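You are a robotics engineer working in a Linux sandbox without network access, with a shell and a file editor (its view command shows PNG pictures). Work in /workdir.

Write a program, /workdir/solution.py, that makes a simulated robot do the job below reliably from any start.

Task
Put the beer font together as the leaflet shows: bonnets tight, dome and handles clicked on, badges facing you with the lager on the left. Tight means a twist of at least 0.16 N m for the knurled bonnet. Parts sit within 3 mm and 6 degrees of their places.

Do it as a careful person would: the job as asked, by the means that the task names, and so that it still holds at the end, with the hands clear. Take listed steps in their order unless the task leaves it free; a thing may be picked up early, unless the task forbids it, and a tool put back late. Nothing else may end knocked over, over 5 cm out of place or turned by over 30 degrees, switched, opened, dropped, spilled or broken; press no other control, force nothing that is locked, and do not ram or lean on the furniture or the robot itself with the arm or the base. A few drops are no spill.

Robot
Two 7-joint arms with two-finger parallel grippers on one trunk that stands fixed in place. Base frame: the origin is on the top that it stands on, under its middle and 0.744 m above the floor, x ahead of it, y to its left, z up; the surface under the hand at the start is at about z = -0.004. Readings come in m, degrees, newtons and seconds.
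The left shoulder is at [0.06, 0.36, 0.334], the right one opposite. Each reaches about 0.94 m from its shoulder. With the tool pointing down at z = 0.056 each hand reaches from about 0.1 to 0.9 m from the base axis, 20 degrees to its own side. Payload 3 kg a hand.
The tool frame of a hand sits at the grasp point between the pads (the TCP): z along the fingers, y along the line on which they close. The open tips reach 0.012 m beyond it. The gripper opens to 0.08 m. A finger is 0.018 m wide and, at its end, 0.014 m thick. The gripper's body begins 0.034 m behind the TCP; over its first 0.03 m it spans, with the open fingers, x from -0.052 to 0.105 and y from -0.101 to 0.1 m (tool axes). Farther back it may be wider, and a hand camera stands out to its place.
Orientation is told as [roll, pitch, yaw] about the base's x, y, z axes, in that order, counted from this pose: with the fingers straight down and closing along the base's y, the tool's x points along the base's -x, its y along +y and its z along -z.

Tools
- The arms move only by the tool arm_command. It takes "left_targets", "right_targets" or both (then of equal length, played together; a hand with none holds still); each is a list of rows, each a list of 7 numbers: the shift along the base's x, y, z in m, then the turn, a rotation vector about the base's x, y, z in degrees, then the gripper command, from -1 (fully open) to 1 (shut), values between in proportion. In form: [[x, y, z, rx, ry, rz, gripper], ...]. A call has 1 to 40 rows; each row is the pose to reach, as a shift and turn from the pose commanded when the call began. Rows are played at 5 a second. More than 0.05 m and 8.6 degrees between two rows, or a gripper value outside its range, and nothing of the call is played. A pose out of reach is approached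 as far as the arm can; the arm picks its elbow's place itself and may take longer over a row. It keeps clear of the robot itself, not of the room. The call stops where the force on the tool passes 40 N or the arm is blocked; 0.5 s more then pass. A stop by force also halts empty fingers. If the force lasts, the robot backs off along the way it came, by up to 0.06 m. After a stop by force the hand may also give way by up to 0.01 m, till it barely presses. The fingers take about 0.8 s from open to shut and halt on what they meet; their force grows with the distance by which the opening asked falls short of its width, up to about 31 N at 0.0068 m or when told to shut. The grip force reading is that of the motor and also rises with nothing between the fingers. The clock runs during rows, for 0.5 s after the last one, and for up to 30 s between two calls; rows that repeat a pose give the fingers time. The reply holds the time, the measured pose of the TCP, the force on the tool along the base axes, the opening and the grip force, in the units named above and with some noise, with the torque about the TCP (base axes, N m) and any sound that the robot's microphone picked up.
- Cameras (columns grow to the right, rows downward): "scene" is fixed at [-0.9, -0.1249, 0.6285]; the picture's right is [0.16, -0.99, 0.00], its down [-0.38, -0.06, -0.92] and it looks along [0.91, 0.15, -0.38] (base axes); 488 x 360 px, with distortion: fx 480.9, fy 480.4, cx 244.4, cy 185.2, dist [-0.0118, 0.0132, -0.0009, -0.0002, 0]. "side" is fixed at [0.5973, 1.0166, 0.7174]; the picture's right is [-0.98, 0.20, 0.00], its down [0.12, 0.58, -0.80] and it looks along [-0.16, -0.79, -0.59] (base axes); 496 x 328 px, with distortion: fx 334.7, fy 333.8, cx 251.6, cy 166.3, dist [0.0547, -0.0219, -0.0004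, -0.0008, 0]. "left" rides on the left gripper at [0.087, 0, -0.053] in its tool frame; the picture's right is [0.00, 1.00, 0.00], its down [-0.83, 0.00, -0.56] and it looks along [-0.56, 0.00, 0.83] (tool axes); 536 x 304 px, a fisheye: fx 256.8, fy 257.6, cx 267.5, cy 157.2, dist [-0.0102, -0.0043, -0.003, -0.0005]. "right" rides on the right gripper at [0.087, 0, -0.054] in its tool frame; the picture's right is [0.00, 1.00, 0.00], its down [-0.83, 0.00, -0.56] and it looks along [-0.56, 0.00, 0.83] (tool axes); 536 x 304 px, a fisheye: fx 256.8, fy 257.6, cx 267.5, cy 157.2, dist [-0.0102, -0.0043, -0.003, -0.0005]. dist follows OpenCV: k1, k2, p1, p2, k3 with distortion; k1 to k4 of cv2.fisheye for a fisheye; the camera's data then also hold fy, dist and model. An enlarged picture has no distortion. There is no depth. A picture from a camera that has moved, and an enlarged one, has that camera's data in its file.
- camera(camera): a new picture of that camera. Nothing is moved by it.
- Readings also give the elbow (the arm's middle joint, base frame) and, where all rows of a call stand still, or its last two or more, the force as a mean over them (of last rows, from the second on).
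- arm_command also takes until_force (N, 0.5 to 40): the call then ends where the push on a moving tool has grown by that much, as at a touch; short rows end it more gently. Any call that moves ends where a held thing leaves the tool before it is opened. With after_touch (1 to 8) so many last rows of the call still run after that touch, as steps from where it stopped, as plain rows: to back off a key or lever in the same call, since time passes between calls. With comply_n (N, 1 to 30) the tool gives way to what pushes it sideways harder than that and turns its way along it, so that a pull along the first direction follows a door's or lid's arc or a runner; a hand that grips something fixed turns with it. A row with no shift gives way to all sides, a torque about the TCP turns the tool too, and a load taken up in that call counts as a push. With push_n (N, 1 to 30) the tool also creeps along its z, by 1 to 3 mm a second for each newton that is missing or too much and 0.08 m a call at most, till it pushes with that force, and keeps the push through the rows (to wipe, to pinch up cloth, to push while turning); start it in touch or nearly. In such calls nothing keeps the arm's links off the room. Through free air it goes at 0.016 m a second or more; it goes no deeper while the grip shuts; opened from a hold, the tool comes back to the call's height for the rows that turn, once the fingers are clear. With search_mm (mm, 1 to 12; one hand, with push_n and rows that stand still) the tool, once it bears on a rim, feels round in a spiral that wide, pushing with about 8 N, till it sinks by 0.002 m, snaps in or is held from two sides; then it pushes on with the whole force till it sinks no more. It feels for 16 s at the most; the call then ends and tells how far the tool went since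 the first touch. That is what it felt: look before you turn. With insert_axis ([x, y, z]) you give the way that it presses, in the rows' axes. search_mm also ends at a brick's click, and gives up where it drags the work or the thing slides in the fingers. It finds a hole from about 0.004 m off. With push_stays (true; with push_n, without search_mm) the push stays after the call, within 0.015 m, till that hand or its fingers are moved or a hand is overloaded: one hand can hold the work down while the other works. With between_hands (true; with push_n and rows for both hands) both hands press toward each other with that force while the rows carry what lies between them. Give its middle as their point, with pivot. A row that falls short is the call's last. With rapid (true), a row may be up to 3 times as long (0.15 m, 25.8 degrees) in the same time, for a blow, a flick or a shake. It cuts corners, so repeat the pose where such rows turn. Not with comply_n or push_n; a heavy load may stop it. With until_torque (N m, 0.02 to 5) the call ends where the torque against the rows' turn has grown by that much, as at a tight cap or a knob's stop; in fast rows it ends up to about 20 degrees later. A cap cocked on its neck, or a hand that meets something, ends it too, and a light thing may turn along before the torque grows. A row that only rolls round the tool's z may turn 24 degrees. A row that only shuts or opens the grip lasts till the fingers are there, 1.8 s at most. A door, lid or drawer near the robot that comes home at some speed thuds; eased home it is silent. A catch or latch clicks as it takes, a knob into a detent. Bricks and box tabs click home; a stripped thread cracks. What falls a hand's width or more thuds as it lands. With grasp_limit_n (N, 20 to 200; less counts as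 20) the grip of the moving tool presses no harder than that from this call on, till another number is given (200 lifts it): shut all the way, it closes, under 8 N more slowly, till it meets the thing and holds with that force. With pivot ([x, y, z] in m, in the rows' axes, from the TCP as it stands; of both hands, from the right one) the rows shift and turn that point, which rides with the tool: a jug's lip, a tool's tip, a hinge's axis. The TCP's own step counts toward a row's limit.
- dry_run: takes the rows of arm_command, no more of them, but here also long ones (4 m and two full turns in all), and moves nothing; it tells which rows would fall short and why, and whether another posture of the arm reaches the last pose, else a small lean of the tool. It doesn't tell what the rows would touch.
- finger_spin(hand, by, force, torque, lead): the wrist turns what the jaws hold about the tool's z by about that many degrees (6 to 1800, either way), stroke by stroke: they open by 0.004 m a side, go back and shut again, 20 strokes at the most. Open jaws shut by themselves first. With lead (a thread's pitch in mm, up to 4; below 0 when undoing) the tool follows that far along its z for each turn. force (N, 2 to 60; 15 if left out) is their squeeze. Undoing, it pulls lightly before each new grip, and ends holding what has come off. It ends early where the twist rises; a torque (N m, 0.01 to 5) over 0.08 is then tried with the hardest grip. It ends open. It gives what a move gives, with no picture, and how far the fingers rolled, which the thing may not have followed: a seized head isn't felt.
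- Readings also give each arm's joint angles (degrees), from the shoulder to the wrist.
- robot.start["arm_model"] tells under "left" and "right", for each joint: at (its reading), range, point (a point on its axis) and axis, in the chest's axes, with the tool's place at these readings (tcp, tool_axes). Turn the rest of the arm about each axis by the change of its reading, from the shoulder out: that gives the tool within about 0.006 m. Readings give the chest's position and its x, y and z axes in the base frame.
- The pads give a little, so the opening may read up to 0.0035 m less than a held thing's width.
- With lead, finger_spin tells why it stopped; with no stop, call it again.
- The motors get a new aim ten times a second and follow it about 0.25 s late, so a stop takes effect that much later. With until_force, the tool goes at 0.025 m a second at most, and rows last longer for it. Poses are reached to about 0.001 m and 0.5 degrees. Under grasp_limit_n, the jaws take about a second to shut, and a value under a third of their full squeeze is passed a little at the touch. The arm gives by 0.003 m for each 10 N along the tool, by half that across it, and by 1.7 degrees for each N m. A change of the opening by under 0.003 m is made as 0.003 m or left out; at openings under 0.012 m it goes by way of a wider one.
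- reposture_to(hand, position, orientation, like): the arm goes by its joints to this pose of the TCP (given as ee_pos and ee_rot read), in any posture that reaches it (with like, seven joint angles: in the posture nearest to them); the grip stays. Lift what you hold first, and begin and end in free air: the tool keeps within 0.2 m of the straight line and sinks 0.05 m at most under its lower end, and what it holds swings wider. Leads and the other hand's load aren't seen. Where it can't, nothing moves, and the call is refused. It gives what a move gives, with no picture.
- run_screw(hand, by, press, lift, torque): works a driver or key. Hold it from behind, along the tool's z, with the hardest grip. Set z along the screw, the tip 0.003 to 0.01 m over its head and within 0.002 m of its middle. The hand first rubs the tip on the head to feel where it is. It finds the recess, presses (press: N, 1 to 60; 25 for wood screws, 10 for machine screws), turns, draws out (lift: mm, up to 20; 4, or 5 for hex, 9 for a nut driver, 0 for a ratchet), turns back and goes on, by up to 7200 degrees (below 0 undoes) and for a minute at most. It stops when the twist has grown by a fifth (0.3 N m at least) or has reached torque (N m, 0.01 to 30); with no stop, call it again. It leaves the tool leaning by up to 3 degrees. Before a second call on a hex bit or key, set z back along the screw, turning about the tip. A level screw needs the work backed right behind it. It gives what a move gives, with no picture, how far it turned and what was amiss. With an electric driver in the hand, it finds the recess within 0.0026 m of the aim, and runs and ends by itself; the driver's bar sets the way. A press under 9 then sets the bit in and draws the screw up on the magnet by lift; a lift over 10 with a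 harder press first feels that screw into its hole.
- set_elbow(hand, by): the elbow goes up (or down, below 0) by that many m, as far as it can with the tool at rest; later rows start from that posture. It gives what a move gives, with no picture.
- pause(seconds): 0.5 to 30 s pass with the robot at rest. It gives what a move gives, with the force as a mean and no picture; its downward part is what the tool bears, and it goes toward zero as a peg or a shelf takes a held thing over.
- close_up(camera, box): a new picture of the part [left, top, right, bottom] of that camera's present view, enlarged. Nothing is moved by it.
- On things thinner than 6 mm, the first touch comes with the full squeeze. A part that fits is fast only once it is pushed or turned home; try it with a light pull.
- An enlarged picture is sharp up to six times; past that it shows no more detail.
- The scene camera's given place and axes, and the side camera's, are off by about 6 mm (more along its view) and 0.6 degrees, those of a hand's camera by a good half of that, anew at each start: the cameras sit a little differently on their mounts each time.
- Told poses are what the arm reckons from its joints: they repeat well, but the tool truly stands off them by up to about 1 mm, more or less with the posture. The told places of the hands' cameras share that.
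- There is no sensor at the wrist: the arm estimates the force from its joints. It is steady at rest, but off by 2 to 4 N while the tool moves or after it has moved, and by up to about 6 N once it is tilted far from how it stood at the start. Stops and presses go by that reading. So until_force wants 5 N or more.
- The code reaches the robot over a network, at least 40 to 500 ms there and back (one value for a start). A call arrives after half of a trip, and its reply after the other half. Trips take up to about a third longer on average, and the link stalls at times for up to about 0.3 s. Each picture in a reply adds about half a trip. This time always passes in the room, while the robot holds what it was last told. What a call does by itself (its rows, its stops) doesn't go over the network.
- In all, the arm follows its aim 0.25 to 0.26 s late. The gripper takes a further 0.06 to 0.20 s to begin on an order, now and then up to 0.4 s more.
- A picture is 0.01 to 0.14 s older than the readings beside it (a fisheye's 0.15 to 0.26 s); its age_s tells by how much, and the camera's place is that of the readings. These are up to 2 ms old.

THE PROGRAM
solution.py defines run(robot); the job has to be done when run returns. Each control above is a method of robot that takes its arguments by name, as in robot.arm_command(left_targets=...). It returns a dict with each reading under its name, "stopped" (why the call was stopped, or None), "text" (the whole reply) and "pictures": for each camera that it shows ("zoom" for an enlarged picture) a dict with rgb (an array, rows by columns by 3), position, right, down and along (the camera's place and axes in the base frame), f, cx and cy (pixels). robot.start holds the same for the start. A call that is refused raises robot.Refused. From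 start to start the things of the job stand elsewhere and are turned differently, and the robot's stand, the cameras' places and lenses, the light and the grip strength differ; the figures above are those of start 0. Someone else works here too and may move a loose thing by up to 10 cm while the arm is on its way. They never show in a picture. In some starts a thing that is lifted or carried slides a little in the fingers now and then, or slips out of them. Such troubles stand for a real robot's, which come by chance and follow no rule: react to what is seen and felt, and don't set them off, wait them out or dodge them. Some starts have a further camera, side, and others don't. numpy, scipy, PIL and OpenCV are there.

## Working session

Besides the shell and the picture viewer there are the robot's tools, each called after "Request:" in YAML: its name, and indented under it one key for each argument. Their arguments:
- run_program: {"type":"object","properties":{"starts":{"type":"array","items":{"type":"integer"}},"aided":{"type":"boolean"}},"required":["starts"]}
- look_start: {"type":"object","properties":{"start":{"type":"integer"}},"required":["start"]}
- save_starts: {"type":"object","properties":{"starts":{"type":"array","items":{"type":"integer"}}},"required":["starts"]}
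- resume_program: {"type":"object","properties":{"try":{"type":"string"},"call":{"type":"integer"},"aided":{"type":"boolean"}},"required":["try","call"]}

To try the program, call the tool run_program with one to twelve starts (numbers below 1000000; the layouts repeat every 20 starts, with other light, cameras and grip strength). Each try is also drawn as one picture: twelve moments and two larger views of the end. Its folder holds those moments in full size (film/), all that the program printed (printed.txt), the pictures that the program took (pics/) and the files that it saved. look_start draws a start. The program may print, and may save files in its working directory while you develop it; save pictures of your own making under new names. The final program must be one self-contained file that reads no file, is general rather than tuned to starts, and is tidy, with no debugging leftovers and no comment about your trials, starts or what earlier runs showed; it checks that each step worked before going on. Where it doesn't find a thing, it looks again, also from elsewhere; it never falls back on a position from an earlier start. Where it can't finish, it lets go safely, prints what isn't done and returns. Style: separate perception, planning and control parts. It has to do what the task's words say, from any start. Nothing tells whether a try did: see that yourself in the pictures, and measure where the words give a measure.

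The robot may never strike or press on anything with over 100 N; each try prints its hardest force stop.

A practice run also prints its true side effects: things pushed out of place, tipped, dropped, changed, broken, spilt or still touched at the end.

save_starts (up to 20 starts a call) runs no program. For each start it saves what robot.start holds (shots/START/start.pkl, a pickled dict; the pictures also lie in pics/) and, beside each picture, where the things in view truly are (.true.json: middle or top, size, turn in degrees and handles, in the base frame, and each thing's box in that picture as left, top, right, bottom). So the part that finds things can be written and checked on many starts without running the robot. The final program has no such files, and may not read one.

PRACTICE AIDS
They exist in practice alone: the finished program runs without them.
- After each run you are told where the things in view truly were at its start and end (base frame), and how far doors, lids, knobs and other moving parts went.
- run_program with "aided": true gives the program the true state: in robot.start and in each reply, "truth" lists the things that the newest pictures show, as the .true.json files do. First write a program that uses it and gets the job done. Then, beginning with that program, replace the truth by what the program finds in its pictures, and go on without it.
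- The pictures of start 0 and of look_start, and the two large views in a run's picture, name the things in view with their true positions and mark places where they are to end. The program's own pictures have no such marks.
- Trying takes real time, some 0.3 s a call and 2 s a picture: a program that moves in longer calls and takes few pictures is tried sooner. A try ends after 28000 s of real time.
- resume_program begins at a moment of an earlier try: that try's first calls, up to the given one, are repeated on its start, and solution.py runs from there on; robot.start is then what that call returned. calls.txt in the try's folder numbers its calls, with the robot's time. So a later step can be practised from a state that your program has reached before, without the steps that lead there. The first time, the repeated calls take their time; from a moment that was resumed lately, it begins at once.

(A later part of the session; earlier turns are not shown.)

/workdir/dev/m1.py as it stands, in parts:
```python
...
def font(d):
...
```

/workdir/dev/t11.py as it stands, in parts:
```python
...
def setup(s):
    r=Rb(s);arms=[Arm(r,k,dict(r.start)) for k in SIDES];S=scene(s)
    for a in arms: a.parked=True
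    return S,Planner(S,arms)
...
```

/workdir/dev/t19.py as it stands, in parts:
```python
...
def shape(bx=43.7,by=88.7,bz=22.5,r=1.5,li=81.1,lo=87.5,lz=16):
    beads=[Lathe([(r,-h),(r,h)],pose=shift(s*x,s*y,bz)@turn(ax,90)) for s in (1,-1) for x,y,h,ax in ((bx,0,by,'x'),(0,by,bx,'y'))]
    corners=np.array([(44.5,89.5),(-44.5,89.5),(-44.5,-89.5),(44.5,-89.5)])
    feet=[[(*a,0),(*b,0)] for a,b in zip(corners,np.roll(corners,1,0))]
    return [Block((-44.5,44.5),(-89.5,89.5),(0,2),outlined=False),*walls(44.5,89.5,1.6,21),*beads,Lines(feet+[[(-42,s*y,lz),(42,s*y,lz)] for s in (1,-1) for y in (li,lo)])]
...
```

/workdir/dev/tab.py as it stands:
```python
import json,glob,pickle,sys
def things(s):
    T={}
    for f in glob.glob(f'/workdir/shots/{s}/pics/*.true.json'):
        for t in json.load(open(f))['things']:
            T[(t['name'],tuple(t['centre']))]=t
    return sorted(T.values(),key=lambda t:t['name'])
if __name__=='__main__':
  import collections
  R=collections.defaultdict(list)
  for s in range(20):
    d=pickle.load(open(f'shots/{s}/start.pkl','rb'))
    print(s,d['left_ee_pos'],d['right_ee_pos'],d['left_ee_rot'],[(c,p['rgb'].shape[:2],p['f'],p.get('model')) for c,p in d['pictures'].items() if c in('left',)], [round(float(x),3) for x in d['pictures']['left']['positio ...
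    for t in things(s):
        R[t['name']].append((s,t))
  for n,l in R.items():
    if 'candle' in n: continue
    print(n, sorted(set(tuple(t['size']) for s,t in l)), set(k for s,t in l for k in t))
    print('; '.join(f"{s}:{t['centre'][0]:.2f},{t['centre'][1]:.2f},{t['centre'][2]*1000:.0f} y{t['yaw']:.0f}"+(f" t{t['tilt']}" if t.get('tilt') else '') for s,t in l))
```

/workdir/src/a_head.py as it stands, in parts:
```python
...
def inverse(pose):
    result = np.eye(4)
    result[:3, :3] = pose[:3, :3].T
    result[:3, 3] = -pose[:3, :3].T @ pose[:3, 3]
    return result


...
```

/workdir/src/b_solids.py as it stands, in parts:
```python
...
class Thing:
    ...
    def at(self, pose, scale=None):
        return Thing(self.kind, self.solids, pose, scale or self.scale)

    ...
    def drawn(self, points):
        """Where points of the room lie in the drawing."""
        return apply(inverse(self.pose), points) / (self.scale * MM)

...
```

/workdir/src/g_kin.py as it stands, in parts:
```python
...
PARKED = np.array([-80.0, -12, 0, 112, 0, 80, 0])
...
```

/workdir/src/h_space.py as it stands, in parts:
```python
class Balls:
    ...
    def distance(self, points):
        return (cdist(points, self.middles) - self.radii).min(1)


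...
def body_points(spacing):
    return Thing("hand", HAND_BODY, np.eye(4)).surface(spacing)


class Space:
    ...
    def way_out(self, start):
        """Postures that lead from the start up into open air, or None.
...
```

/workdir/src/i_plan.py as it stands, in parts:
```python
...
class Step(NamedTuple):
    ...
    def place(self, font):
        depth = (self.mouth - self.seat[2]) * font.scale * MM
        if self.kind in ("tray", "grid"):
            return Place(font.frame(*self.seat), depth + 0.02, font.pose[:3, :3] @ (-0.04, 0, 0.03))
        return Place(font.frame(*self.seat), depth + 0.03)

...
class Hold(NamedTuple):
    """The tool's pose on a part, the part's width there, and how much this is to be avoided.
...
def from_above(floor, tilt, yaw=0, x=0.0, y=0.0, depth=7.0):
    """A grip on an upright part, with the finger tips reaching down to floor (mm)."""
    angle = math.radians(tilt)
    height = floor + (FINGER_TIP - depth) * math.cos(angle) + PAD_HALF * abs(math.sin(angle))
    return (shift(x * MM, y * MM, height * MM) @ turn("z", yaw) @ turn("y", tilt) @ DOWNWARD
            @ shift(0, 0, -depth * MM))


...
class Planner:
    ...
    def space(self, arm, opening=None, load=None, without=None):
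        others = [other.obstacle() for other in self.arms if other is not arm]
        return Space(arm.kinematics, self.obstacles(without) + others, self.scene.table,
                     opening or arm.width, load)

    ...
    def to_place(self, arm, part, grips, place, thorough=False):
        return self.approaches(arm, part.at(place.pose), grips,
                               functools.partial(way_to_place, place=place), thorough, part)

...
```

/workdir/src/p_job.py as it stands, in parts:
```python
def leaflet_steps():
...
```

```bash
cd /workdir && cat src/f_find.py src/e_fit.py
```

```text
def tint_share(views, points, colour):
    """For each point, the share of the views in which it has the colour."""
    middle = points.mean(0)
    radius = length(points - middle).max() + 0.01
    hits, seen = sum((view.tinted(points, colour) for view in views if view.shows(middle, radius)),
                     np.zeros((2, len(points))))
    return hits / (seen + np.clip(0.02 * len(views), 0.02, 0.4))


def merit(thing, views, tolerance, others):
    """From 0 to 1, how well edges and colour together bear a thing out."""
    kind = KINDS[thing.kind]
    tint = tint_share(views, thing.point(kind.probes), kind.colour).mean()
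    return grade(thing, views, tolerance, others) * min(1, 0.3 + tint)


def resting(name, rest, scale):
    """A thing in one of its rests over the origin, in all the turns worth telling apart."""
    kind, (pose, period) = KINDS[name], rest
    pose = pose.copy()
    pose[:3, 3] *= scale * MM
    thing = Thing(name, kind.solids, pose, scale)
    count = math.ceil(math.radians(period) * thing.ball()[1] / (2.4 * kind.grain))
    return [thing.at(turn("z", yaw) @ pose) for yaw in np.linspace(0, period, count or 1, False)]


def sweep(name, rests, scale, views, spots, count):
    """So many of the likeliest guesses for a thing that rests on one of the spots."""
    kind, scores, guesses = KINDS[name], [], []
    for rest in rests:
        turns = resting(name, rest, scale)
        probes = np.array([guess.point(kind.probes) for guess in turns])
        height = probes[:, 0].mean(0)
        likely = spots[tint_share(views, spots + height, kind.colour) > 0.34]
        if kind.hollow and rest is kind.rests[0] and len(likely):
            likely = likely[tint_share(views, likely + height * UP, HOLE) > 0.34]
        cells = np.floor(likely[:, :2] / (0.12 if height[2] > 0.018 else 0.4)) @ [1, 100]
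        for cell in np.unique(cells):
            here = likely[cells == cell]
            middle = here.mean(0)
            table = np.array([match(guess.at(shift(middle) @ guess.pose), views, here - middle,
                                    kind.grain, samples=32) for guess in turns])
            top = np.argsort(-table.max(0))[:1500]
            here, best, best_turn = here[top], table.max(0)[top], table.argmax(0)[top]
            points = here[:, None] + probes[best_turn]
            tint = tint_share(views, points.reshape(-1, 3), kind.colour).reshape(len(top), -1)
            best *= 0.2 + tint.mean(1)
            for _ in range(count):
                index = best.argmax()
                guess = turns[best_turn[index]]
                scores.append(best[index])
                guesses.append(guess.at(shift(here[index]) @ guess.pose))
                best[length(here - here[index]) < 5 * kind.grain] = -1
    return [guesses[index] for index in np.argsort(scores)[::-1][:count] if scores[index] > 0]


def is_round(thing):
    return isinstance(thing.solids[0], Lathe)


def is_lying(thing):
    return abs(thing.axis[2]) < 0.6


def spun(thing, axis, degrees):
    """The thing turned about an axis through its middle."""
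    middle = thing.ball()[0]
    return thing.at(shift(middle) @ turn(axis, degrees) @ shift(-middle) @ thing.pose)


def framing(thing, margin):
    """Balls that between them hold a thing and a margin, each small enough for one picture."""
    middle, radius = thing.ball()
    if radius < 0.06:
        return [(middle, radius + margin)]
    return [(middle + along * radius * thing.pose[:3, 1], 0.55 * radius + margin)
            for along in (-0.55, 0.55)]


def home_in(thing, views, reach, finest, others, height=0.0):
    """Searches about a resting thing's place, from coarse to fine, then fits it to the views."""
    axes = [UP, thing.pose[:3, 1]] if is_lying(thing) else [UP] * (not is_round(thing))
    tolerance = reach / 6
    offsets = lattice(span(reach, tolerance), span(reach, tolerance), span(height, 0.003))
    while True:
        angle = math.degrees(2 * tolerance / thing.ball()[1])
        guesses = [thing] + [spun(thing, axis, sign * angle) for axis in axes for sign in (1, -1)]
        thing = best_match(guesses, views, offsets, tolerance, others)
        if tolerance < finest * MM:
            break
        tolerance *= 0.6
        near = span(4 * tolerance, 0.8 * tolerance)
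        offsets = lattice(near, near, span(min(height, tolerance), tolerance))
    tilt = 10 if is_lying(thing) else 1
    return fit(thing, views, freedom((5, 5, 2), (tilt, tilt, 10)),
               np.array([2.2, 1.6, 1, 1]) * finest, others)


def settle(guess, views, reach, finest, others, height=0.0):
    """Homes in on a guess, a lying one both ways round. Returns its merit and the fit."""
    fits = [home_in(spun(guess, UP, way), views, reach, finest, others, height)
            for way in ((0, 180) if is_lying(guess) else (0,))]
    return max(((merit(thing, views, 0.7 * finest * MM, others), thing) for thing in fits),
               key=lambda pair: pair[0])


def find_from_near(part, views, others):
    """A resting part as close views show it, with its grade. The later views must agree alone.

    Of fits that are about as good, it takes the one that has the part nearest to where it was.
    """
    fits = [home_in(part, views, 0.003, 0.4, others)]
    fits += [settle(part.at(shift(rise * UP) @ part.pose), views, 4 * KINDS[part.kind].grain, 0.4,
                    others)[1] for rise in span(0.005, 0.0025)]
    scores = np.array([[grades(seen, some, others) for some in (views, views[len(views) // 2:])]
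                       for seen in fits]).min(1)
    moved = length(np.array([seen.ball()[0] for seen in fits]) - part.ball()[0])
    best = (scores.mean(1) - 10 * np.minimum(moved, 0.008)).argmax()
    return scores[best, 0], fits[best]


def find_in_hand(held, views):
    """A held part as the hand's own camera shows it, with its grade.

    It may have slid or swung between the pads, and the grid may have turned about its knob.
    The farther a fit has it from where it was, the better that fit has to be.
    """
    tool, play = views[0].tool, 20 * held.ball()[1]
    tolerance, down = max(0.7, play), unit(tool[:3, :3] @ (tool[2, :3] * [-1, 0, -1]))
    if held.kind == "seal":
        held = Thing("seal", seal_shape((views[0].opening / MM + PAD_GIVE) / held.scale),
                     held.pose, held.scale)

    def search(thing, way, pivot, degrees):
        guesses = [thing.at(pivot @ turn("y", angle) @ inverse(pivot) @ thing.pose)
                   for angle in span(degrees, 3)]
        return best_match(guesses, views, np.outer(np.arange(-8, 17) * MM, way), tolerance * MM,
                          toll=5)

    slid = [search(held, way, held.pose @ turn("x", 90), 24 * (held.kind == "grid"))
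            for way in (down, tool[:3, 2])]
    swung = [search(slid[0], down, tool, degrees) for degrees in (3, 48)]
    spread = freedom((0.6, 1, 1), (play, min(2 * play, 1.5), play), 1.5, tool)
    fits = [fit(guess, views, spread, (2 * tolerance, 1.2 * tolerance, 0.7, 0.4))
            for guess in (held, *slid, *swung)]
    moves = np.array([difference(held.pose, seen.pose) for seen in fits])
    doubts = 1 + 25 * length(moves[:, :3]) + 2.5 * np.abs(moves[:, 3:] @ tool[:3, 1])
    scores = np.array([grades(seen, views).mean() for seen in fits])
    best = (scores / doubts).argmax()
    return scores[best], fits[best]


def find_seated(part, views, others):
    """A part as it sits at or over its seat, with its grade."""
    offsets = lattice(span(0.004, 0.001), span(0.004, 0.001), np.arange(-2, 26) * MM)
    fits = [fit(guess, views, freedom(2, 4), (2, 1.2, 0.7, 0.4), others)
            for guess in (part, best_match([part], views, offsets, 0.0008, others))]
    scores = [grade(thing, views, 0.0004, others) for thing in fits]
    return (scores[1], fits[1]) if scores[1] > scores[0] + 0.08 else (scores[0], fits[0])


def shows_seal(views, font, seat):
    """Whether the red of a seal shows in the mouth of a tap."""
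    mouth = font.point(lattice(seat[0] + span(6, 1.5), seat[1] + span(6, 1.5), [TAP_TOP]))
    return tint_share(views, mouth, RED).mean() > 0.08


def find_font(views):
    """A first guess at the font, from its dark plate and then from its whole outline."""
    spots = lattice(np.arange(0, 0.75, 0.008), span(0.5, 0.008), [-0.005])
    guesses = [Thing("font", font_shape(), plate.pose @ turn("z", yaw + more)
                     @ shift(0.06 * scale, 0, 0), scale)
               for plate in sweep("plate", KINDS["plate"].rests, 1.0, views, spots, 2)
               for yaw, more, scale in lattice(range(0, 360, 90), (-2, 2), (0.96, 1.04))]
    near = span(0.016, 0.004)
    return best_match(guesses, views, lattice(near, near, span(0.008, 0.008)), 0.005)


def find_rack(font, views):
    guess = Thing("rack", rack_shape(), font.pose, font.scale)
    offsets = lattice(span(0.1, 0.004), span(0.1, 0.004) - 0.27, [0]) @ font.pose[:3, :3].T
    return fit(best_match([guess], views, offsets, 0.003), views, freedom((5, 5, 0), (0, 0, 5)),
               (4, 3, 1.5))


def find_leaflet(font, views):
    """The leaflet, which faces much as the font does, or None."""
    spots = font.origin + lattice(span(0.35, 0.008), span(0.6, 0.008), [0])

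    def paper(axes, drawn):
        points = spots[:, None] + np.array(drawn) * MM @ axes.T
        return tint_share(views, points.reshape(-1, 3), PAPER).reshape(len(spots), -1).mean(1)

    face, front = (lattice(xs, span(150, 75), [0]) for xs in ((10, 50, 100), [-30]))
    spots = spots[np.argsort(paper(font.pose[:3, :3], front) - paper(font.pose[:3, :3], face))[:400]]
    best, leaflet = 0.25, None
    for yaw, scale in lattice(span(9, 3), (0.95, 1.0, 1.05, 1.1)):
        guess = Thing("leaflet", leaflet_shape(), font.pose @ turn("z", yaw), scale)
        axes = guess.pose[:3, :3] * scale
        ends = paper(axes, lattice((4, 10), (-192, 192), [0])) - paper(axes, [(0, -218, 0), (0, 218, 0)])
        scores = match(guess, views, spots - font.origin, 0.006) + 0.3 * ends
        if scores.max() > best:
            best, leaflet = scores.max(), guess.at(shift(spots[scores.argmax()] - font.origin) @ guess.pose)
    return leaflet and fit(leaflet, views, freedom((10, 10, 0), (0, 0, 3), 3), (8, 6, 4, 3))


class Scene:
    """Where everything is believed to be."""

    def __init__(self, font, views):
        self.font = font
        self.stand = Thing("stand", stand_shape(), np.eye(4))
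        self.beyond = Thing("beyond", [Block((330, 900), (-900, 900), (0, 270))], font.pose)
        self.loose, self.fitted, self.leaflets = [], {}, []
        self.mislaid, self.disproved = [], []
        self.mask(views)
        self.rack = find_rack(font, views)
        self.leaflets = list(filter(None, [find_leaflet(font, views)]))
        self.ground = [corner for thing in (font, self.rack, *self.leaflets)
                       for corner in thing.corners()] + [(0.1, 0.4, 0), (0.1, -0.4, 0)]

    @property
    def table(self):
        return self.font.origin[2]

    def things(self, without=None):
        everything = [self.font, self.rack, self.stand, self.beyond, *self.leaflets,
                      *self.fitted.values(), *self.loose]
        return [thing for thing in everything if thing is not without]

    def disprove(self, part):
        """Notes that a part is to be sought anew, and that its place has misled once."""
        self.disproved.append(part)
        self.mislaid.append(part)

    def font_near(self, seat, views):
        """The font, placed by what close views show of it and its fittings around a seat."""
        fittings = [placed(solid, shift(step.seat)) for step, part in self.fitted.items()
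                    if step.kind in ("piston", "bonnet") and step.seat != seat
                    for solid in part.solids]
        solids = [solid for solid in self.font.solids + fittings
                  if solid.distance(apply(solid.into, [seat]))[0] < 120]
        others = [part for step, part in self.fitted.items()
                  if step.kind not in ("seal", "piston", "bonnet") or step.seat == seat]
        seen = fit(Thing("font", solids, self.font.pose, self.font.scale), views,
                   freedom(1.5, 0.05), (2.5, 1.5, 0.8, 0.5), others)
        return self.font.at(seen.pose)

    def near(self, thing, views):
        """The things that may hide some of this one in the views."""
        middle, radius = thing.ball()
        eyes = np.unique([view.eye.round(2) for view in views], axis=0)
        sight = np.linspace(middle, eyes, 30).reshape(-1, 3)
        return [other for other in self.things(thing)
                if other.distance(sight).min() < radius]

    def mask(self, views):
        """Leaves the tall fixed things out of views of the table."""
        tall = [Thing(thing.kind, [solid for solid in thing.solids
                                   if apply(solid.pose, solid.corners())[:, 2].max() > 20],
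                      thing.pose, thing.scale) for thing in (self.font, self.stand)]
        aloft = [part for part in self.fitted.values() if part.origin[2] > self.table + 0.1]
        for view in views:
            view.clear[:] = 1
            view.cover([*tall, *aloft, *self.leaflets, *view.hand])

    def within(self, spots):
        """Those spots that lie amid things seen to stand on the table, and so on the table."""
        hull = cv2.convexHull(np.array(self.ground)[:, :2].astype(np.float32))
        return spots[[cv2.pointPolygonTest(hull, tuple(spot[:2]), True) > 0.02 for spot in spots]]

    def beside(self, part, distance):
        """The loose parts of other kinds that come so near to this one, the nearest first."""
        gaps = {other: part.distance(other.surface(0.005)).min() for other in self.loose
                if other.kind != part.kind}
        return sorted((other for other in gaps if gaps[other] < distance), key=gaps.get)

    def spots(self, grain, around=None, radius=0.0):
        """Places on which a loose thing may rest, all over the table or around a point."""
        step = 1.25 * grain
        if around is None:
            spots = lattice(np.arange(-0.28, 0.8, step), span(0.7, step), [self.table])
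        else:
            spots = lattice(around[0] + span(radius, step), around[1] + span(radius, step),
                            [self.table])
        spots = spots[self.beyond.distance(spots) > 0.001]
        tops = {"font": PLATE_TOP, "rack": RACK_TOP, "tray": 2, "grid": 3.5}
        for base in self.things():
            if base.kind in tops:
                on = base.solids[0].distance(base.drawn(spots) * [1, 1, 0]) < 1
                spots[on, 2] = base.point(0, 0, tops[base.kind])[2]
        return spots

    def facing(self, badge):
        return badge if badge.pose[:3, 0] @ self.font.pose[:3, 0] > 0 else spun(badge, badge.axis, 180)

    def seek(self, name, views, count, spots, any_rest=False):
        """Up to so many things of a kind that the views show, with their merits, the best first."""
        kind, found = KINDS[name], []
        rests = kind.rests if any_rest else kind.rests[:kind.usual]
        taken = self.things()
        for thing in taken:
            if thing.kind in (name, "grid") and thing in self.loose:
                spots = spots[thing.distance(spots) > 0.004]
        fits = [settle(guess, views, 3 * kind.grain, 1.3, self.near(guess, views), 0.003)
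                for guess in sweep(name, rests, self.font.scale, views, spots, 3 + 3 * count)]
        fits = [(score * 0.75 ** sum(length(ghost.ball()[0] - thing.ball()[0]) < 0.015
                                     for ghost in self.disproved), thing) for score, thing in fits]
        for score, thing in sorted(fits, key=lambda pair: -pair[0]):
            core = thing.point(kind.probes)
            if all((other.distance(core) < 0.0005).mean() < 0.4
                   and length(other.ball()[0] - thing.ball()[0]) > 0.01 for other in taken):
                found.append((score, self.facing(thing) if name.endswith("badge") else thing))
                taken.append(thing)
        return found[:count]


def match(thing, views, offsets, tolerance, others=(), samples=400):
    """From 0 to 1, how well the views show the thing's edges, for each offset from its place."""
    middle, radius = thing.ball()
    sums, most = np.zeros((2, len(offsets))), 1
    for view in views:
        rows = np.flatnonzero(view.contains(view.project(middle + offsets),
                                            -0.4 * radius / view.pixel_size(middle)))
        if not len(rows):
            continue
        points, along = thing.outline(view.eye, max(1.3 * tolerance, radius / 16),
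                                      [*others, *view.hand])
        if len(points):
            some = np.linspace(0, len(points) - 1, min(samples, len(points))).astype(int)
            for part in np.array_split(rows, len(rows) // 4000 + 1):
                sums[:, part] += view.agreement(points[some], along[some], offsets[part], tolerance)
            most = max(most, len(some))
    return sums[0] / (sums[1] + 0.2 * most)


def grade(thing, views, tolerance, others=()):
    """From 0 to 1, how well the views show the thing's edges. Its worst side counts for more."""
    middle, radius = thing.ball()
    sums, most = np.zeros((2, 4)), 60
    for view in views:
        if not view.shows(middle, 0.4 * radius):
            continue
        points, along = thing.outline(view.eye, radius / 20, [*others, *view.hand])
        outward = np.cross(along, points - view.eye)
        outward *= np.sign((outward * (points - middle)).sum(1))[:, None]
        across = np.cross(unit(middle - view.eye), thing.pose[:3, 1])
        sides = np.round(np.arctan2(outward @ across, outward @ thing.pose[:3, 1]) * 2 / math.pi) % 4
        for side in np.unique(sides):
            sums[:, int(side)] += view.agreement(points[sides == side], along[sides == side],
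                                                 np.zeros((1, 3)), tolerance)[:, 0]
        most = max(most, len(points))
    overall = sums[0].sum() / (sums[1].sum() + most * min(0.05 * len(views), 0.5))
    return 0.6 * overall + 0.4 * ((sums[0] + 4 * overall) / (sums[1] + 4)).min()


def grades(thing, views, others=()):
    """The thing's grades in close views, from the finest tolerance to a coarse one."""
    finest = 0.0003 + 0.003 * thing.ball()[1]
    return np.array([grade(thing, views, finest * times, others) for times in (1, 2, 4)])


def best_match(guesses, views, offsets, tolerance, others=(), toll=0.0):
    """The guess, shifted by one of the offsets, that the views bear out best.

    The toll is taken off the score for each metre of the shift.
    """
    scores = np.array([match(guess, views, offsets, tolerance, others) for guess in guesses])
    guess, offset = np.unravel_index((scores - toll * length(offsets)).argmax(), scores.shape)
    return guesses[guess].at(shift(offsets[offset]) @ guesses[guess].pose)


def freedom(millimetres, degrees=0, percent=0.0, axes=DOWNWARD):
    """How far a thing may be from its guess: along and about the axes of a pose, and in size."""
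    spread = np.diag([*np.broadcast_to(millimetres, 3) * MM,
                      *np.radians(np.broadcast_to(degrees, 3)), percent / 100])
    return block_diag(axes[:3, :3], axes[:3, :3], 1) @ spread


def edge_errors(thing, view, reach, others):
    """How far the thing's edges lie from those in a view.

    Returns the errors, their weights, the size of a pixel, and how the errors change with the
    thing's pose and size (7 columns) and with the camera's pose on its mount (6 columns).
    """
    points, along = view.outline(thing, thing.ball()[1] / 36, others)
    if len(points) < 4:
        return None
    planes, weight = view.edge_planes(points, along, reach)
    lever, ray, axes = points - thing.origin, points - view.eye, view.pose[:3, :3]
    return ((ray * planes).sum(1), weight, np.full(len(ray), view.pixel_size(points.mean(0))),
            np.column_stack([planes, np.cross(lever, planes), (lever * planes).sum(1)]),
            -np.hstack([planes @ axes, np.cross(ray, planes) @ axes]))


def robust_step(errors, weight, pixel, effect, reach, state):
    """The step that best removes the errors, for unknowns that should each stay within 1 of 0."""
    step = np.zeros(len(state))
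    for share in (1, 0.7, 0.5, 0.35, 0.25, 0.25):
        spread = np.maximum(share * reach, 0.6 * pixel)
        trust = 0.2 * weight / (spread * (1 + ((errors + effect @ step) / spread) ** 2)) ** 2
        step = np.linalg.solve(effect.T @ (effect * trust[:, None]) + np.eye(len(state)),
                               -effect.T @ (errors * trust) - state)
    return step


def fit(thing, views, spread, reaches, others=()):
    """The thing with its edges drawn onto those of the views, over shrinking reaches (mm)."""
    views = [view for view in views if view.shows(*thing.ball())]
    state, scale = np.zeros(7), thing.scale
    for reach in np.array(reaches) * MM:
        terms = [edge_errors(thing, view, reach, others) for view in views]
        if not any(terms):
            break
        errors, weight, pixel, effect, _ = map(np.concatenate, zip(*filter(None, terms)))
        step = robust_step(errors, weight, pixel, effect @ spread, reach, state)
        state += step
        thing = thing.at(nudged(thing.pose, spread @ step), scale * (1 + spread[6] @ state))
    return thing


def pads_in(view):
    return Thing("pads", pad_edges(view.opening), view.tool)


def colour_cast(views):
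    """The colour that the white of the fingers has in these views."""
    colours = []
    for view in views:
        beside_pads = lattice([8.8], np.array([1, -1]) * (view.opening / MM / 2 + 11.5), span(3, 1))
        pixels = view.project(apply(view.tool, beside_pads * MM))
        colours.append(sample(view.smooth, pixels[view.contains(pixels)]))
    white = 5.0 + np.median(np.vstack(colours), 0)
    return white / white.max()


def centre_camera(camera, views):
    """Sets a camera's place on its mount by where it sees its own finger pads."""
    pads = pads_in(views[0])
    offsets = lattice(span(0.01, 0.0008), span(0.01, 0.0008), span(0.015, 0.0015))
    seen = best_match([pads], views, offsets @ views[0].told[:3, :3].T, 0.0008)
    seen = fit(seen, views, freedom(3), (1, 0.5))
    camera.correction = shift((pads.origin - seen.origin) @ views[0].told[:3, :3])
    camera.cast = colour_cast(views)


def calibrate(font, font_views, pad_views, reaches):
    """Fits the font's pose and size together with the cameras' poses on their mounts."""
    cameras = list(dict.fromkeys(view.camera for view in font_views))
    spread = block_diag(freedom(20, (0, 0, 10), 10), *[freedom(3, 0.5)[:6, :6]] * len(cameras))
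    state = np.zeros(len(spread))
    for reach in np.array(reaches) * MM:
        terms = []
        for view in font_views + pad_views:
            of_font = view in font_views
            found = (edge_errors(font, view, reach, ()) if of_font
                     else edge_errors(pads_in(view), view, 0.0006, ()))
            if found:
                effect = [found[3] * of_font] + [found[4] * (c is view.camera) for c in cameras]
                terms.append((found[0], found[1] * (1 if of_font else 5), found[2],
                              np.hstack(effect) @ spread))
        step = robust_step(*map(np.concatenate, zip(*terms)), reach, state)
        state += step
        step = spread @ step
        font = font.at(nudged(font.pose, step), font.scale * (1 + step[6]))
        for camera, change in zip(cameras, step[7:].reshape(-1, 6)):
            camera.correction = camera.correction @ nudged(np.eye(4), change)
    return font
```

```bash
cd /workdir/dev && ls && cat why.py t36.py t37.py t11.py map.py ed.py build.sh | head -220
```

```text
base.py
build.sh
cal0.pkl
cal1.pkl
cal10.pkl
cal2.pkl
cal3.pkl
cal4.pkl
cal5.pkl
cal6.pkl
cal7.pkl
cal8.pkl
cal9.pkl
cv.py
d1.pkl
d2.pkl
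dbg.py
e1.py
e2.py
e3.py
e4.py
e5.py
ed.py
env.sh
ev.sh
lg.sh
lib.py
m1.pkl
m1.py
m2.pkl
m2.py
m3.py
m4.py
m5.py
map.py
mont.py
o0.txt
o1.txt
res.sh
rl.py
sc0.pkl
sc1.pkl
sc10.pkl
sc2.pkl
sc3.pkl
sc4.pkl
sc5.pkl
sc6.pkl
sc7.pkl
sc8.pkl
sc9.pkl
st.py
t10.py
t11.py
t12.py
t13.py
t14.py
t15.py
t16.py
t17.py
t18.py
t19.py
t2.py
t20.pkl
t20.py
t20b.py
t21.py
t22.pkl
t22.py
t23.py
t24.py
t25.py
t26.py
t27.py
t28.py
t3.py
t30.py
t31.py
t32.py
t33.py
t34.py
t35.py
t36.py
t37.py
t4.py
t5.py
t6.py
t7.py
t8.py
t9.py
tab.py
tm.py
tr.py
vw.py
why.py
x1.py
x2.py
x3.py
x4.py
x5.py
xb.py
from t11 import *
def why(P,arm,ways,width,without=None):
    out={};sp=P.space(arm,without=without);F=finger_points(width+.004,.005);B=body_points(.014)
    for w in ways:
        r=None
        for nm,pts,least,idx in (('F',F,.0008,(2,1,3)),('B',B,.004,(2,0,1,3,4))):
            for i in idx:
                q=apply(w[i],pts)
                if r is None and sp.gap(q[None])[0]<=least:
                    r=f'{nm}{i}:'+min([(o.distance(q).min(),getattr(o,'kind','arm')) for o,_,_ in sp.obstacles]+[(q[:,2].min()-sp.table,'table')])[1]
        if r is None: r='ok' if np.isfinite(sp.reach(w[None],True)[1][0]) else 'arm'
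        out[r]=out.get(r,0)+1
    return out
if __name__=='__main__':
  for a in sys.argv[1:]:
    s,title=a.split(':');s=int(s);S,P=setup(s)
    for st in leaflet_steps():
        ps=[p for p in S.loose if p.kind==st.kind]
        if title in st.title: break
        if ps: S.loose.remove(ps[0]);S.fitted+=[ps[0].at(S.font.frame(*st.seat))]*(st.seat[2]>100)
    print(s,st.title,'font',S.font.origin,round(heading(S.font.pose[:3,0])),S.font.scale,[(p.ball()[0],S.font.drawn(p.ball()[0]).round(),p.axis.round(2)) for p in ps])
    H=holds(ps[0])
    def agg(rs):
        o={}
        for r in rs:
            for k,v in r.items(): o[k]=o.get(k,0)+v
        return dict(sorted(o.items(),key=lambda kv:-kv[1]))
    for arm in P.arms:
        for p in ps:
            if any(np.isfinite(x.cost) for a2 in P.arms for x in P.to_grasp(a2,p,H)): print('  fine');continue
            print('  ',arm.side[0],'grasp',agg(why(P,arm,np.array([way_to_grasp(g,p,True) for g in tool_poses(p,h) if g[2,2]<0 and abs(g[2,1])<.55]),h.width,p) for h in H))
from t11 import *
np.set_printoptions(suppress=True,precision=0,linewidth=150)
PARKED[0]=int(sys.argv[1])
for s in map(int,sys.argv[2:]):
    S,P=setup(s);step=leaflet_steps()[0];print(s,S.font.origin*1e3,S.font.scale)
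    part=[t for t in S.loose if t.kind=='tray'][0];z=part.scale
    L=[(t,o,w) for t in (0,8,-8,15,-15) for o in (-28,-15,0,15,28) for w in (0,180)]
    H=[Hold(from_above(6*z,t,w,o,85.4*z),.0093) for t,o,w in L]
    L+=['long+','long-'];H+=[Hold(from_above(8.5*z,0,w,43.7*z),.0027) for w in (90,-90)]
    for arm in P.arms:
        for l,h,a in zip(L,H,P.to_place(arm,part,H,step.place(S.font),True)):
            if a.cost<4:
                own=part.at(inverse(h.grip)).distance(body_points(.005)).min()*1e3
                t=time.time();w=a.cost<2.5 and P.space(arm,.003,part.at(inverse(h.grip)),part).way_out(a.posture)
                print(' ',arm.side,l,round(a.cost,1),a.posture,S.font.drawn(a.poses[2,:3,3]),w and len(w),'%.0fs'%(time.time()-t),flush=True)
from why import *
np.set_printoptions(suppress=True,precision=0,linewidth=150)
for s in map(int,sys.argv[1:]):
    S,P=setup(s);step=leaflet_steps()[0];print(s,S.font.origin*1e3,S.font.scale,np.degrees(np.arctan2(S.font.pose[1,0],S.font.pose[0,0])))
    print('left foot in font',S.font.drawn(FEET[0]*MM),'right',S.font.drawn(FEET[1]*MM),'mast',S.font.drawn(np.zeros(3)))
    part=[t for t in S.loose if t.kind=='tray'][0];z=part.scale;pl=step.place(S.font)
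    for t in (20,35,48,60):
      for o in (40,55,70):
        h=Hold(from_above(8.5*z,t,90,43.7*z,o),.0027);h2=Hold(from_above(8.5*z,t,-90,43.7*z,-o),.0027)
        print(t,o,[why(P,arm,np.array([way_to_place(g,pl,True) for g in tool_poses(part.at(pl.pose),hh) if S.font.drawn(g[:3,3])[0]>-100]),.003,part) for arm in P.arms for hh in (h,h2)])
from t7 import *
import time,sys
from tab import things
class Rb:
    def __init__(s,n): s.start=pickle.load(open(f'../shots/{n}/start.pkl','rb'))
def scene(s):
    pose,sc,_=pickle.load(open(f'cal{s}.pkl','rb'));L=pickle.load(open(f'sc{s}.pkl','rb'))
    S=Scene.__new__(Scene);S.font=Thing('font',font_shape(),pose,sc);S.stand=Thing("stand", stand_shape(), np.eye(4))
    S.beyond=Thing("beyond", [Block((330, 900), (-900, 900), (0, 270))], pose)
    S.rack=Thing('rack',rack_shape(),*L[0][1:]);S.leaflets=[Thing('leaflet',leaflet_shape(),*L[1][1:])]
    S.loose=[Thing(k,KINDS[k].solids,p,c) for k,p,c in L[2:]];S.fitted={}
    S.loose=[t for t in S.loose if min(length(t.ball()[0]-x['centre']) for x in things(s) if t.kind in x['name'])<.03]
    S.ground=[c for t in (S.font,S.rack,*S.leaflets) for c in t.corners()]+[(0.1,0.4,0),(0.1,-0.4,0)]+[t.origin for t in S.loose]
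    return S
def tilt(h): return round(angle_between(h.grip[:3,2],-UP)*np.sign(h.grip[2,0]+1e-9))
def setup(s):
    r=Rb(s);arms=[Arm(r,k,dict(r.start)) for k in SIDES];S=scene(s)
    for a in arms: a.parked=True
    return S,Planner(S,arms)
if __name__=='__main__':
  for s in map(int,sys.argv[1:]):
    S,P=setup(s);out=f'{s}: '
    ST=leaflet_steps();tr=Thing('tray',tray_shape(),S.font.frame(*ST[0].seat),S.font.scale)
    for p in list(S.loose):
        if p.kind!='tray' and tr.distance(p.surface(.005)).min()<.006:
            c,pl=P.to_shift(p,[x for x in ST if x.kind==p.kind][0].place(S.font));out+=f'BLOCK {p.kind} {c:.1f}; '
            if pl: S.loose.remove(p);S.loose.append(p.at(pl.stopover.pose))
    for st in ST:
      for _ in range(3):
        t=time.time();ps=[p for p in S.loose if p.kind==st.kind]
        if not ps: break
        c=P.choose(ps,st);t=time.time()-t
        if c:
            p,a,h,g,so=c;pl=P.to_place(a,p,[Hold(h.grip,h.width)],so or st.place(S.font),True)[0]
            if g.cost+pl.cost+h.cost>1.5 or so or t>4: out+=f'{st.kind[:4]} {a.side[0]} t{tilt(h)} {h.cost:.1f}+{g.cost:.1f}+{pl.cost:.1f} {t:.0f}s'+(f' ->{so.pose[:2,3].round(2)}' if so else '')+'; '
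            if so: S.loose.remove(p);S.loose.append(p.at(so.pose));continue
        else: p=ps[0];out+=f'{st.kind} NONE {t:.0f}s; '
        S.loose.remove(p);S.fitted[st]=p.at(S.font.frame(*st.seat));break
    print(out,flush=True)
from t11 import *
ims=[]
for s in map(int,sys.argv[1:]):
    S=scene(s);k=420;im=np.full((400,500,3),255,np.uint8)
    px=lambda P:np.stack([250-P[:,1]*k,310-P[:,0]*k],1).astype(np.int32)
    for t in S.things():
        if t.kind=='beyond':continue
        for so in t.solids:
            cv2.polylines(im,[cv2.convexHull(px(t.point(apply(so.pose,so.surface(8)))))],True,(0,0,200) if t in S.loose else (120,120,120),1)
        if t in S.loose: cv2.putText(im,t.kind[:2],tuple(px(t.ball()[0][None])[0]+5),0,.35,(200,0,0),1)
    cv2.putText(im,str(s),(5,15),0,.6,(0,0,0),1);ims.append(im)
mont(ims,'../v/a.png',3)
def sub(f,a,b):
    f='/workdir/'+(f if '/' in f else f'src/{f}.py');s=open(f).read();assert s.count(a)==1,(f,a[:60],s.count(a));open(f,'w').write(s.replace(a,b))
def between(f,a,b,new):
    "replaces from the start of a up to (not including) b"
    f='/workdir/'+(f if '/' in f else f'src/{f}.py');s=open(f).read();assert s.count(a)==1,(f,a,s.count(a));i=s.index(a);j=s.index(b,i+1) if b else len(s);open(f,'w').write(s[:i]+new+s[j:])
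#!/bin/bash
cd /workdir; cat src/*.py "$@" > solution.py; python3 -m py_compile solution.py; rm -rf __pycache__
```

```bash
cd /workdir/dev && python3 map.py 0 6 7 && ls ../shots/7 ../shots/7/pics; nproc
```

```text
../shots/7:
pics
start.pkl

../shots/7/pics:
000_left.json
000_left.png
000_left.true.json
000_right.json
000_right.png
000_right.true.json
000_scene.json
000_scene.png
000_scene.true.json
000_side.json
000_side.png
000_side.true.json
2
```

View /workdir/v/a.png

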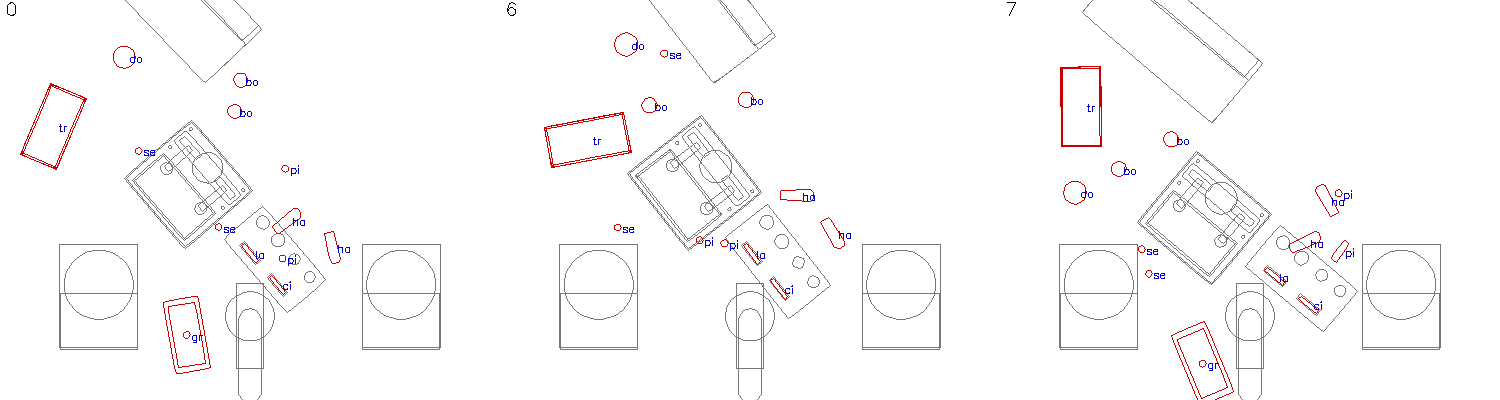

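Request:
look_start:
  start: 7

```text
time: 0.0
left_ee_pos: [0.4819, 0.4482, 0.4002]
left_ee_rot: [0.0, 0.0, 0.0]
left_force: [0.0, 0.0, 0.0]
left_moment: [0.0, 0.0, 0.0]
left_width: 0.0799
left_gripper_force: 0.1
left_joint angles: [-10.6, -22.8, -1.1, 132.3, -0.4, 70.6, -11.5]
left_elbow: [0.0139, 0.353, 0.657]
right_ee_pos: [0.5214, -0.046, 0.3548]
right_ee_rot: [0.0, 0.0, 0.0]
right_force: [0.0, 0.0, 0.0]
right_moment: [0.0, 0.0, 0.0]
right_width: 0.0799
right_gripper_force: 0.1
right_joint angles: [28.7, 0.8, 5.5, 114.1, -0.1, 65.1, 34.3]
right_elbow: [0.1319, -0.3109, 0.649]
chest position: [-0.0, -0.0, 0.334]
chest axes: [[1.0, 0.0, 0.0], [0.0, 1.0, 0.0], [0.0, 0.0, 1.0]]
pictures: runs/031_start7/pics/000_scene.png, runs/031_start7/pics/000_right.png, runs/031_start7/pics/000_left.png, runs/031_start7/pics/000_side.png
```

```bash
cd /workdir && python3 -c "
import cv2,numpy as np
a=cv2.imread('shots/7/pics/000_scene.png');b=cv2.imread('shots/7/pics/000_side.png')
a=cv2.resize(a,None,fx=1.8,fy=1.8,interpolation=cv2.INTER_CUBIC);b=cv2.resize(b,None,fx=1.8*360/328,fy=1.8*360/328,interpolation=cv2.INTER_CUBIC)
h=min(a.shape[0],b.shape[0]);cv2.imwrite('v/a.png',np.hstack([a[:h],b[:h]]))"
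```

```text
(no output)
```

View /workdir/v/a.png

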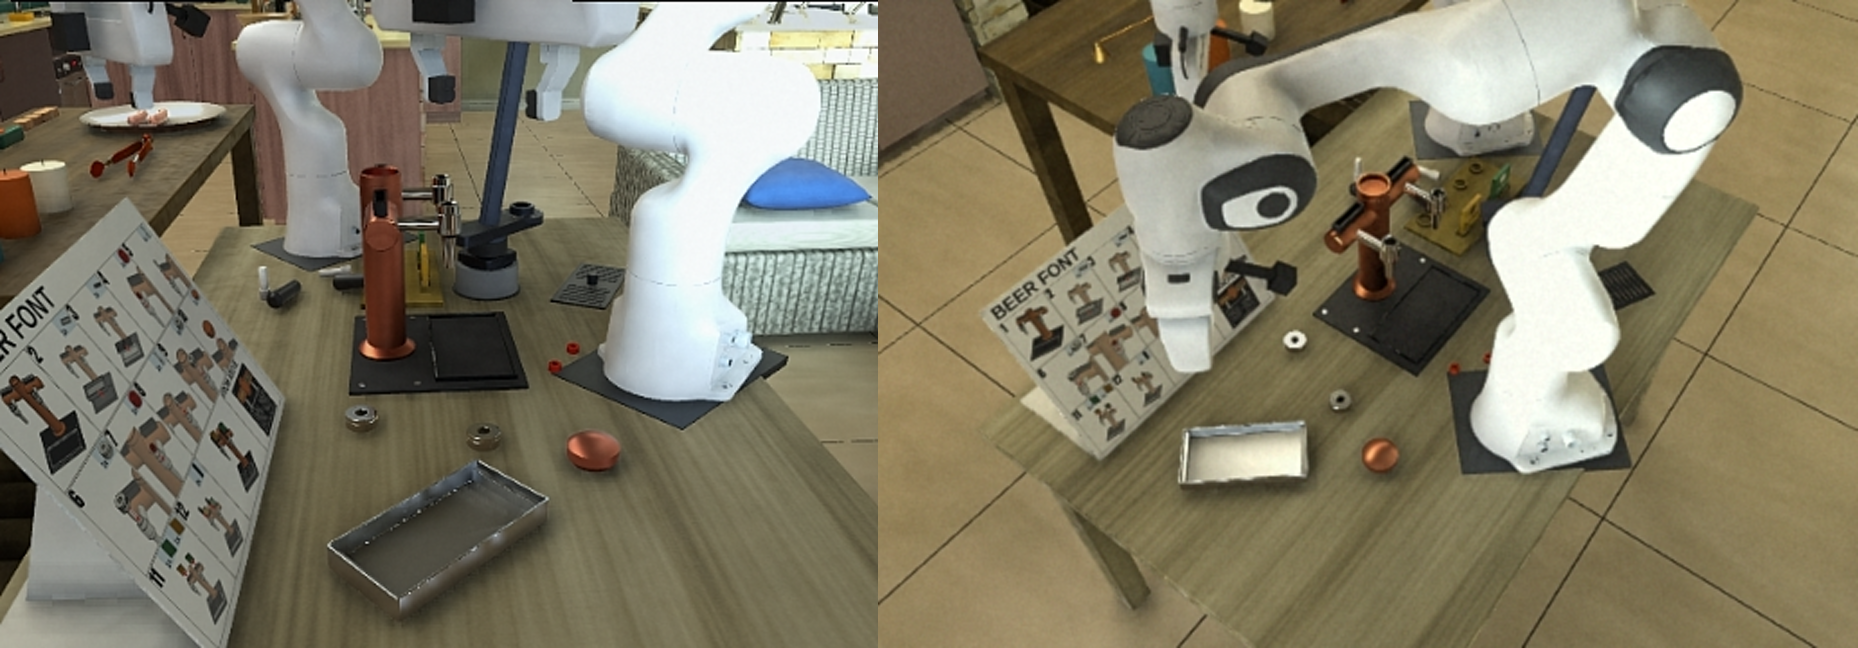

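```bash
cd /workdir/dev && cat > t38.py <<'E'
from t11 import *
np.set_printoptions(suppress=True,precision=0,linewidth=150)
PARKED[0]=int(sys.argv[1])
for s in map(int,sys.argv[2:]):
    S,P=setup(s);step=leaflet_steps()[0];print(s,S.font.origin*1e3,S.font.scale)
    part=[t for t in S.loose if t.kind=='tray'][0];z=part.scale
    L=[(t,o,w) for t in (0,10,-10,20,-20,30,42) for o in (-40,-20,0,20,40) for w in (90,-90)]
    H=[Hold(from_above(8.5*z,t,w,43.7*z,o*np.sign(w)),.0027) for t,o,w in L]
    for arm in P.arms:
        for l,h,a in zip(L,H,P.to_place(arm,part,H,step.place(S.font),True)):
            if a.cost<6:
                own=part.at(inverse(h.grip)).distance(body_points(.005)).min()*1e3
                t=time.time();w=a.cost<4 and P.space(arm,.003,part.at(inverse(h.grip)),part).way_out(a.posture)
                print(' ',arm.side,l,round(a.cost,1),round(own),a.posture,S.font.drawn(a.poses[2,:3,3]),w and len(w),'%.0fs'%(time.time()-t),flush=True)
E
export OMP_NUM_THREADS=1 OPENBLAS_NUM_THREADS=1; (python3 t38.py -80 7 > o0.txt &  python3 t38.py -120 7 > o1.txt; wait); cat o0.txt o1.txt
```

```text
7 [266.  68.  -2.] 1.0491818950651022
  right (0, -20, -90) 4.3 31 [114.  29. -28. 130.  31.  27.  11.] [-149.  -19.   26.] False 0s
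  right (0, 20, 90) 4.3 31 [ 114.   29.  -28.  130.   31.   27. -169.] [-149.  -19.   26.] False 0s
  right (10, -40, -90) 5.0 28 [121.  32. -37. 127.  39.  42.   5.] [-149.  -37.   28.] False 0s
  right (-10, 40, 90) 5.0 28 [ 122.   32.  -37.  127.   39.   42. -175.] [-149.  -37.   28.] False 0s
7 [266.  68.  -2.] 1.0491818950651022
  right (0, -20, -90) 4.3 31 [114.  29. -28. 130.  31.  27.  11.] [-149.  -19.   26.] False 0s
  right (0, 20, 90) 4.3 31 [ 114.   29.  -28.  130.   31.   27. -169.] [-149.  -19.   26.] False 0s
  right (10, -40, -90) 5.0 28 [121.  32. -37. 127.  39.  42.   5.] [-149.  -37.   28.] False 0s
  right (-10, 40, 90) 5.0 28 [ 122.   32.  -37.  127.   39.   42. -175.] [-149.  -37.   28.] False 0s
```

```bash
cd /workdir/dev && sed -i 's/for t in (0,10,-10,20,-20,30,42) for o in (-40,-20,0,20,40)/for t in (0,-15,-30,15,30,45) for o in (-70,-45,-20,0,20,45,70)/; s/a.cost<4 and/a.cost<4.5 and/; s/a.cost<6/a.cost<4.5/' t38.py
export OMP_NUM_THREADS=1 OPENBLAS_NUM_THREADS=1; (python3 t38.py -80 7 6 > o0.txt &  python3 t38.py -80 0 > o1.txt; wait); cat o0.txt o1.txt; cd ..; ls runs | tail -12; grep -n "w 2\.\|w 1\." runs/030*17*/log.txt | head -8 | cut -c1-200
```

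```text
7 [266.  68.  -2.] 1.0491818950651022
  right (0, -20, -90) 4.3 31 [114.  29. -28. 130.  31.  27.  11.] [-149.  -19.   26.] None 22s
  right (0, 20, 90) 4.3 31 [ 114.   29.  -28.  130.   31.   27. -169.] [-149.  -19.   26.] 8 13s
  right (-15, 45, 90) 4.0 18 [ 121.   34.  -38.  124.   39.   49. -176.] [-149.  -41.   28.] 6 13s
  right (15, -45, -90) 4.0 26 [122.  34. -39. 124.  40.  50.   4.] [-149.  -41.   28.] 6 9s
6 [342.  82.  -3.] 1.0591910723574396
  left (-30, -70, 90) 3.4 23 [ -75.   25.   73.  168.  -11.   29. -129.] [-149.   69.   29.] 5 3s
  left (30, 70, -90) 2.7 23 [-46.  -8.  59. 170.  44.  45.  10.] [-149.   69.   29.] 4 2s
  left (45, 45, -90) 2.1 8 [ 88.  14. -77. 164.  50.  64.   1.] [-149.   47.   29.] 5 3s
  left (45, 70, -90) 1.0 20 [  0.   4.   2. 162.  34.  56.  11.] [-149.   71.   29.] 4 2s
  right (0, -20, -90) 4.1 31 [117.  43. -43. 116.  47.  40.   5.] [-149.  -19.   26.] None 20s
  right (0, 0, 90) 3.1 31 [ 115.   45.  -43.  112.   47.   41. -175.] [-149.    0.   26.] None 19s
  right (0, 0, -90) 3.3 31 [115.  45. -43. 112.  47.  41.   5.] [-149.    0.   26.] None 19s
  right (0, 20, 90) 4.1 31 [ 117.   43.  -43.  116.   47.   40. -175.] [-149.  -19.   26.] None 19s
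  right (-15, 45, 90) 4.4 18 [ 107.   41.  -36.  111.   40.   55. -172.] [-149.  -41.   28.] 8 16s
  right (-15, 45, -90) 4.4 18 [112.  47. -39. 113.  46.  23.   6.] [-149.   41.   28.] None 18s
  right (-30, -70, 90) 3.7 23 [  81.   62.  -26.   65.   34.   88. -167.] [-149.   69.   29.] 3 2s
  right (15, -45, 90) 4.4 26 [ 112.   47.  -39.  113.   45.   23. -174.] [-149.   41.   28.] None 17s
  right (15, -45, -90) 4.4 26 [106.  40. -35. 111.  39.  54.   9.] [-149.  -41.   28.] 5 10s
  right (30, 70, -90) 3.7 23 [ 81.  62. -26.  65.  34.  88.  13.] [-149.   69.   29.] 3 2s
0 [338. 101.  -4.] 1.0061727294211704
  left (-30, -70, 90) 3.7 26 [ -64.   12.   71.  169.   24.   30. -153.] [-149.   73.   30.] 4 2s
  left (30, 70, -90) 3.7 26 [-65.  12.  72. 169.  22.  29.  28.] [-149.   73.   30.] 5 3s
  left (45, 45, 90) 3.5 8 [ 76.   6.  -3. 169. -62.  47.  -6.] [-149.  -50.   30.] 5 11s
  left (45, 45, -90) 2.2 8 [ 40.   2. -36. 167.  39.  54.   9.] [-149.   50.   30.] 5 3s
  left (45, 70, 90) 3.4 24 [ 43.   9.  34. 167. -60.  52.  -4.] [-149.  -74.   30.] 7 16s
  left (45, 70, -90) 1.2 24 [ -3.   3.   2. 164.  34.  55.  10.] [-149.   74.   30.] 4 3s
  right (0, 0, 90) 3.2 32 [ 113.   45.  -41.  111.   45.   41. -176.] [-149.   -0.   27.] None 18s
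  right (0, 0, -90) 3.3 32 [109.  43. -36. 112.  40.  39.   7.] [-149.   -0.   27.] 8 16s
  right (-30, -70, 90) 3.0 26 [  44.   74.   51.   53.  -32.   93. -138.] [-149.   73.   30.] 3 2s
  right (-30, -70, -90) 3.8 26 [122.  39. -47. 135. -46.  -8.  94.] [-149.  -73.   30.] 5 5s
  right (30, 70, 90) 3.1 26 [   9.   64.   69.  132. -116.   63.  -70.] [-149.  -73.   30.] 6 7s
  right (30, 70, -90) 3.0 26 [ 43.  76.  55.  53. -35.  94.  43.] [-149.   73.   30.] 3 1s
  right (45, 45, 90) 2.6 8 [  72.   29.    6.  126. -117.   31.  -33.] [-149.  -50.   30.] 7 7s
  right (45, 70, 90) 2.7 24 [  73.   27.    7.  130. -117.   33.  -32.] [-149.  -74.   30.] 5 8s
025_start12
026_start13
026_start14
026_start15
029_start16
029_start17
029_start18
030_start17
030_start19
030_start20
030_start21
031_start7
```

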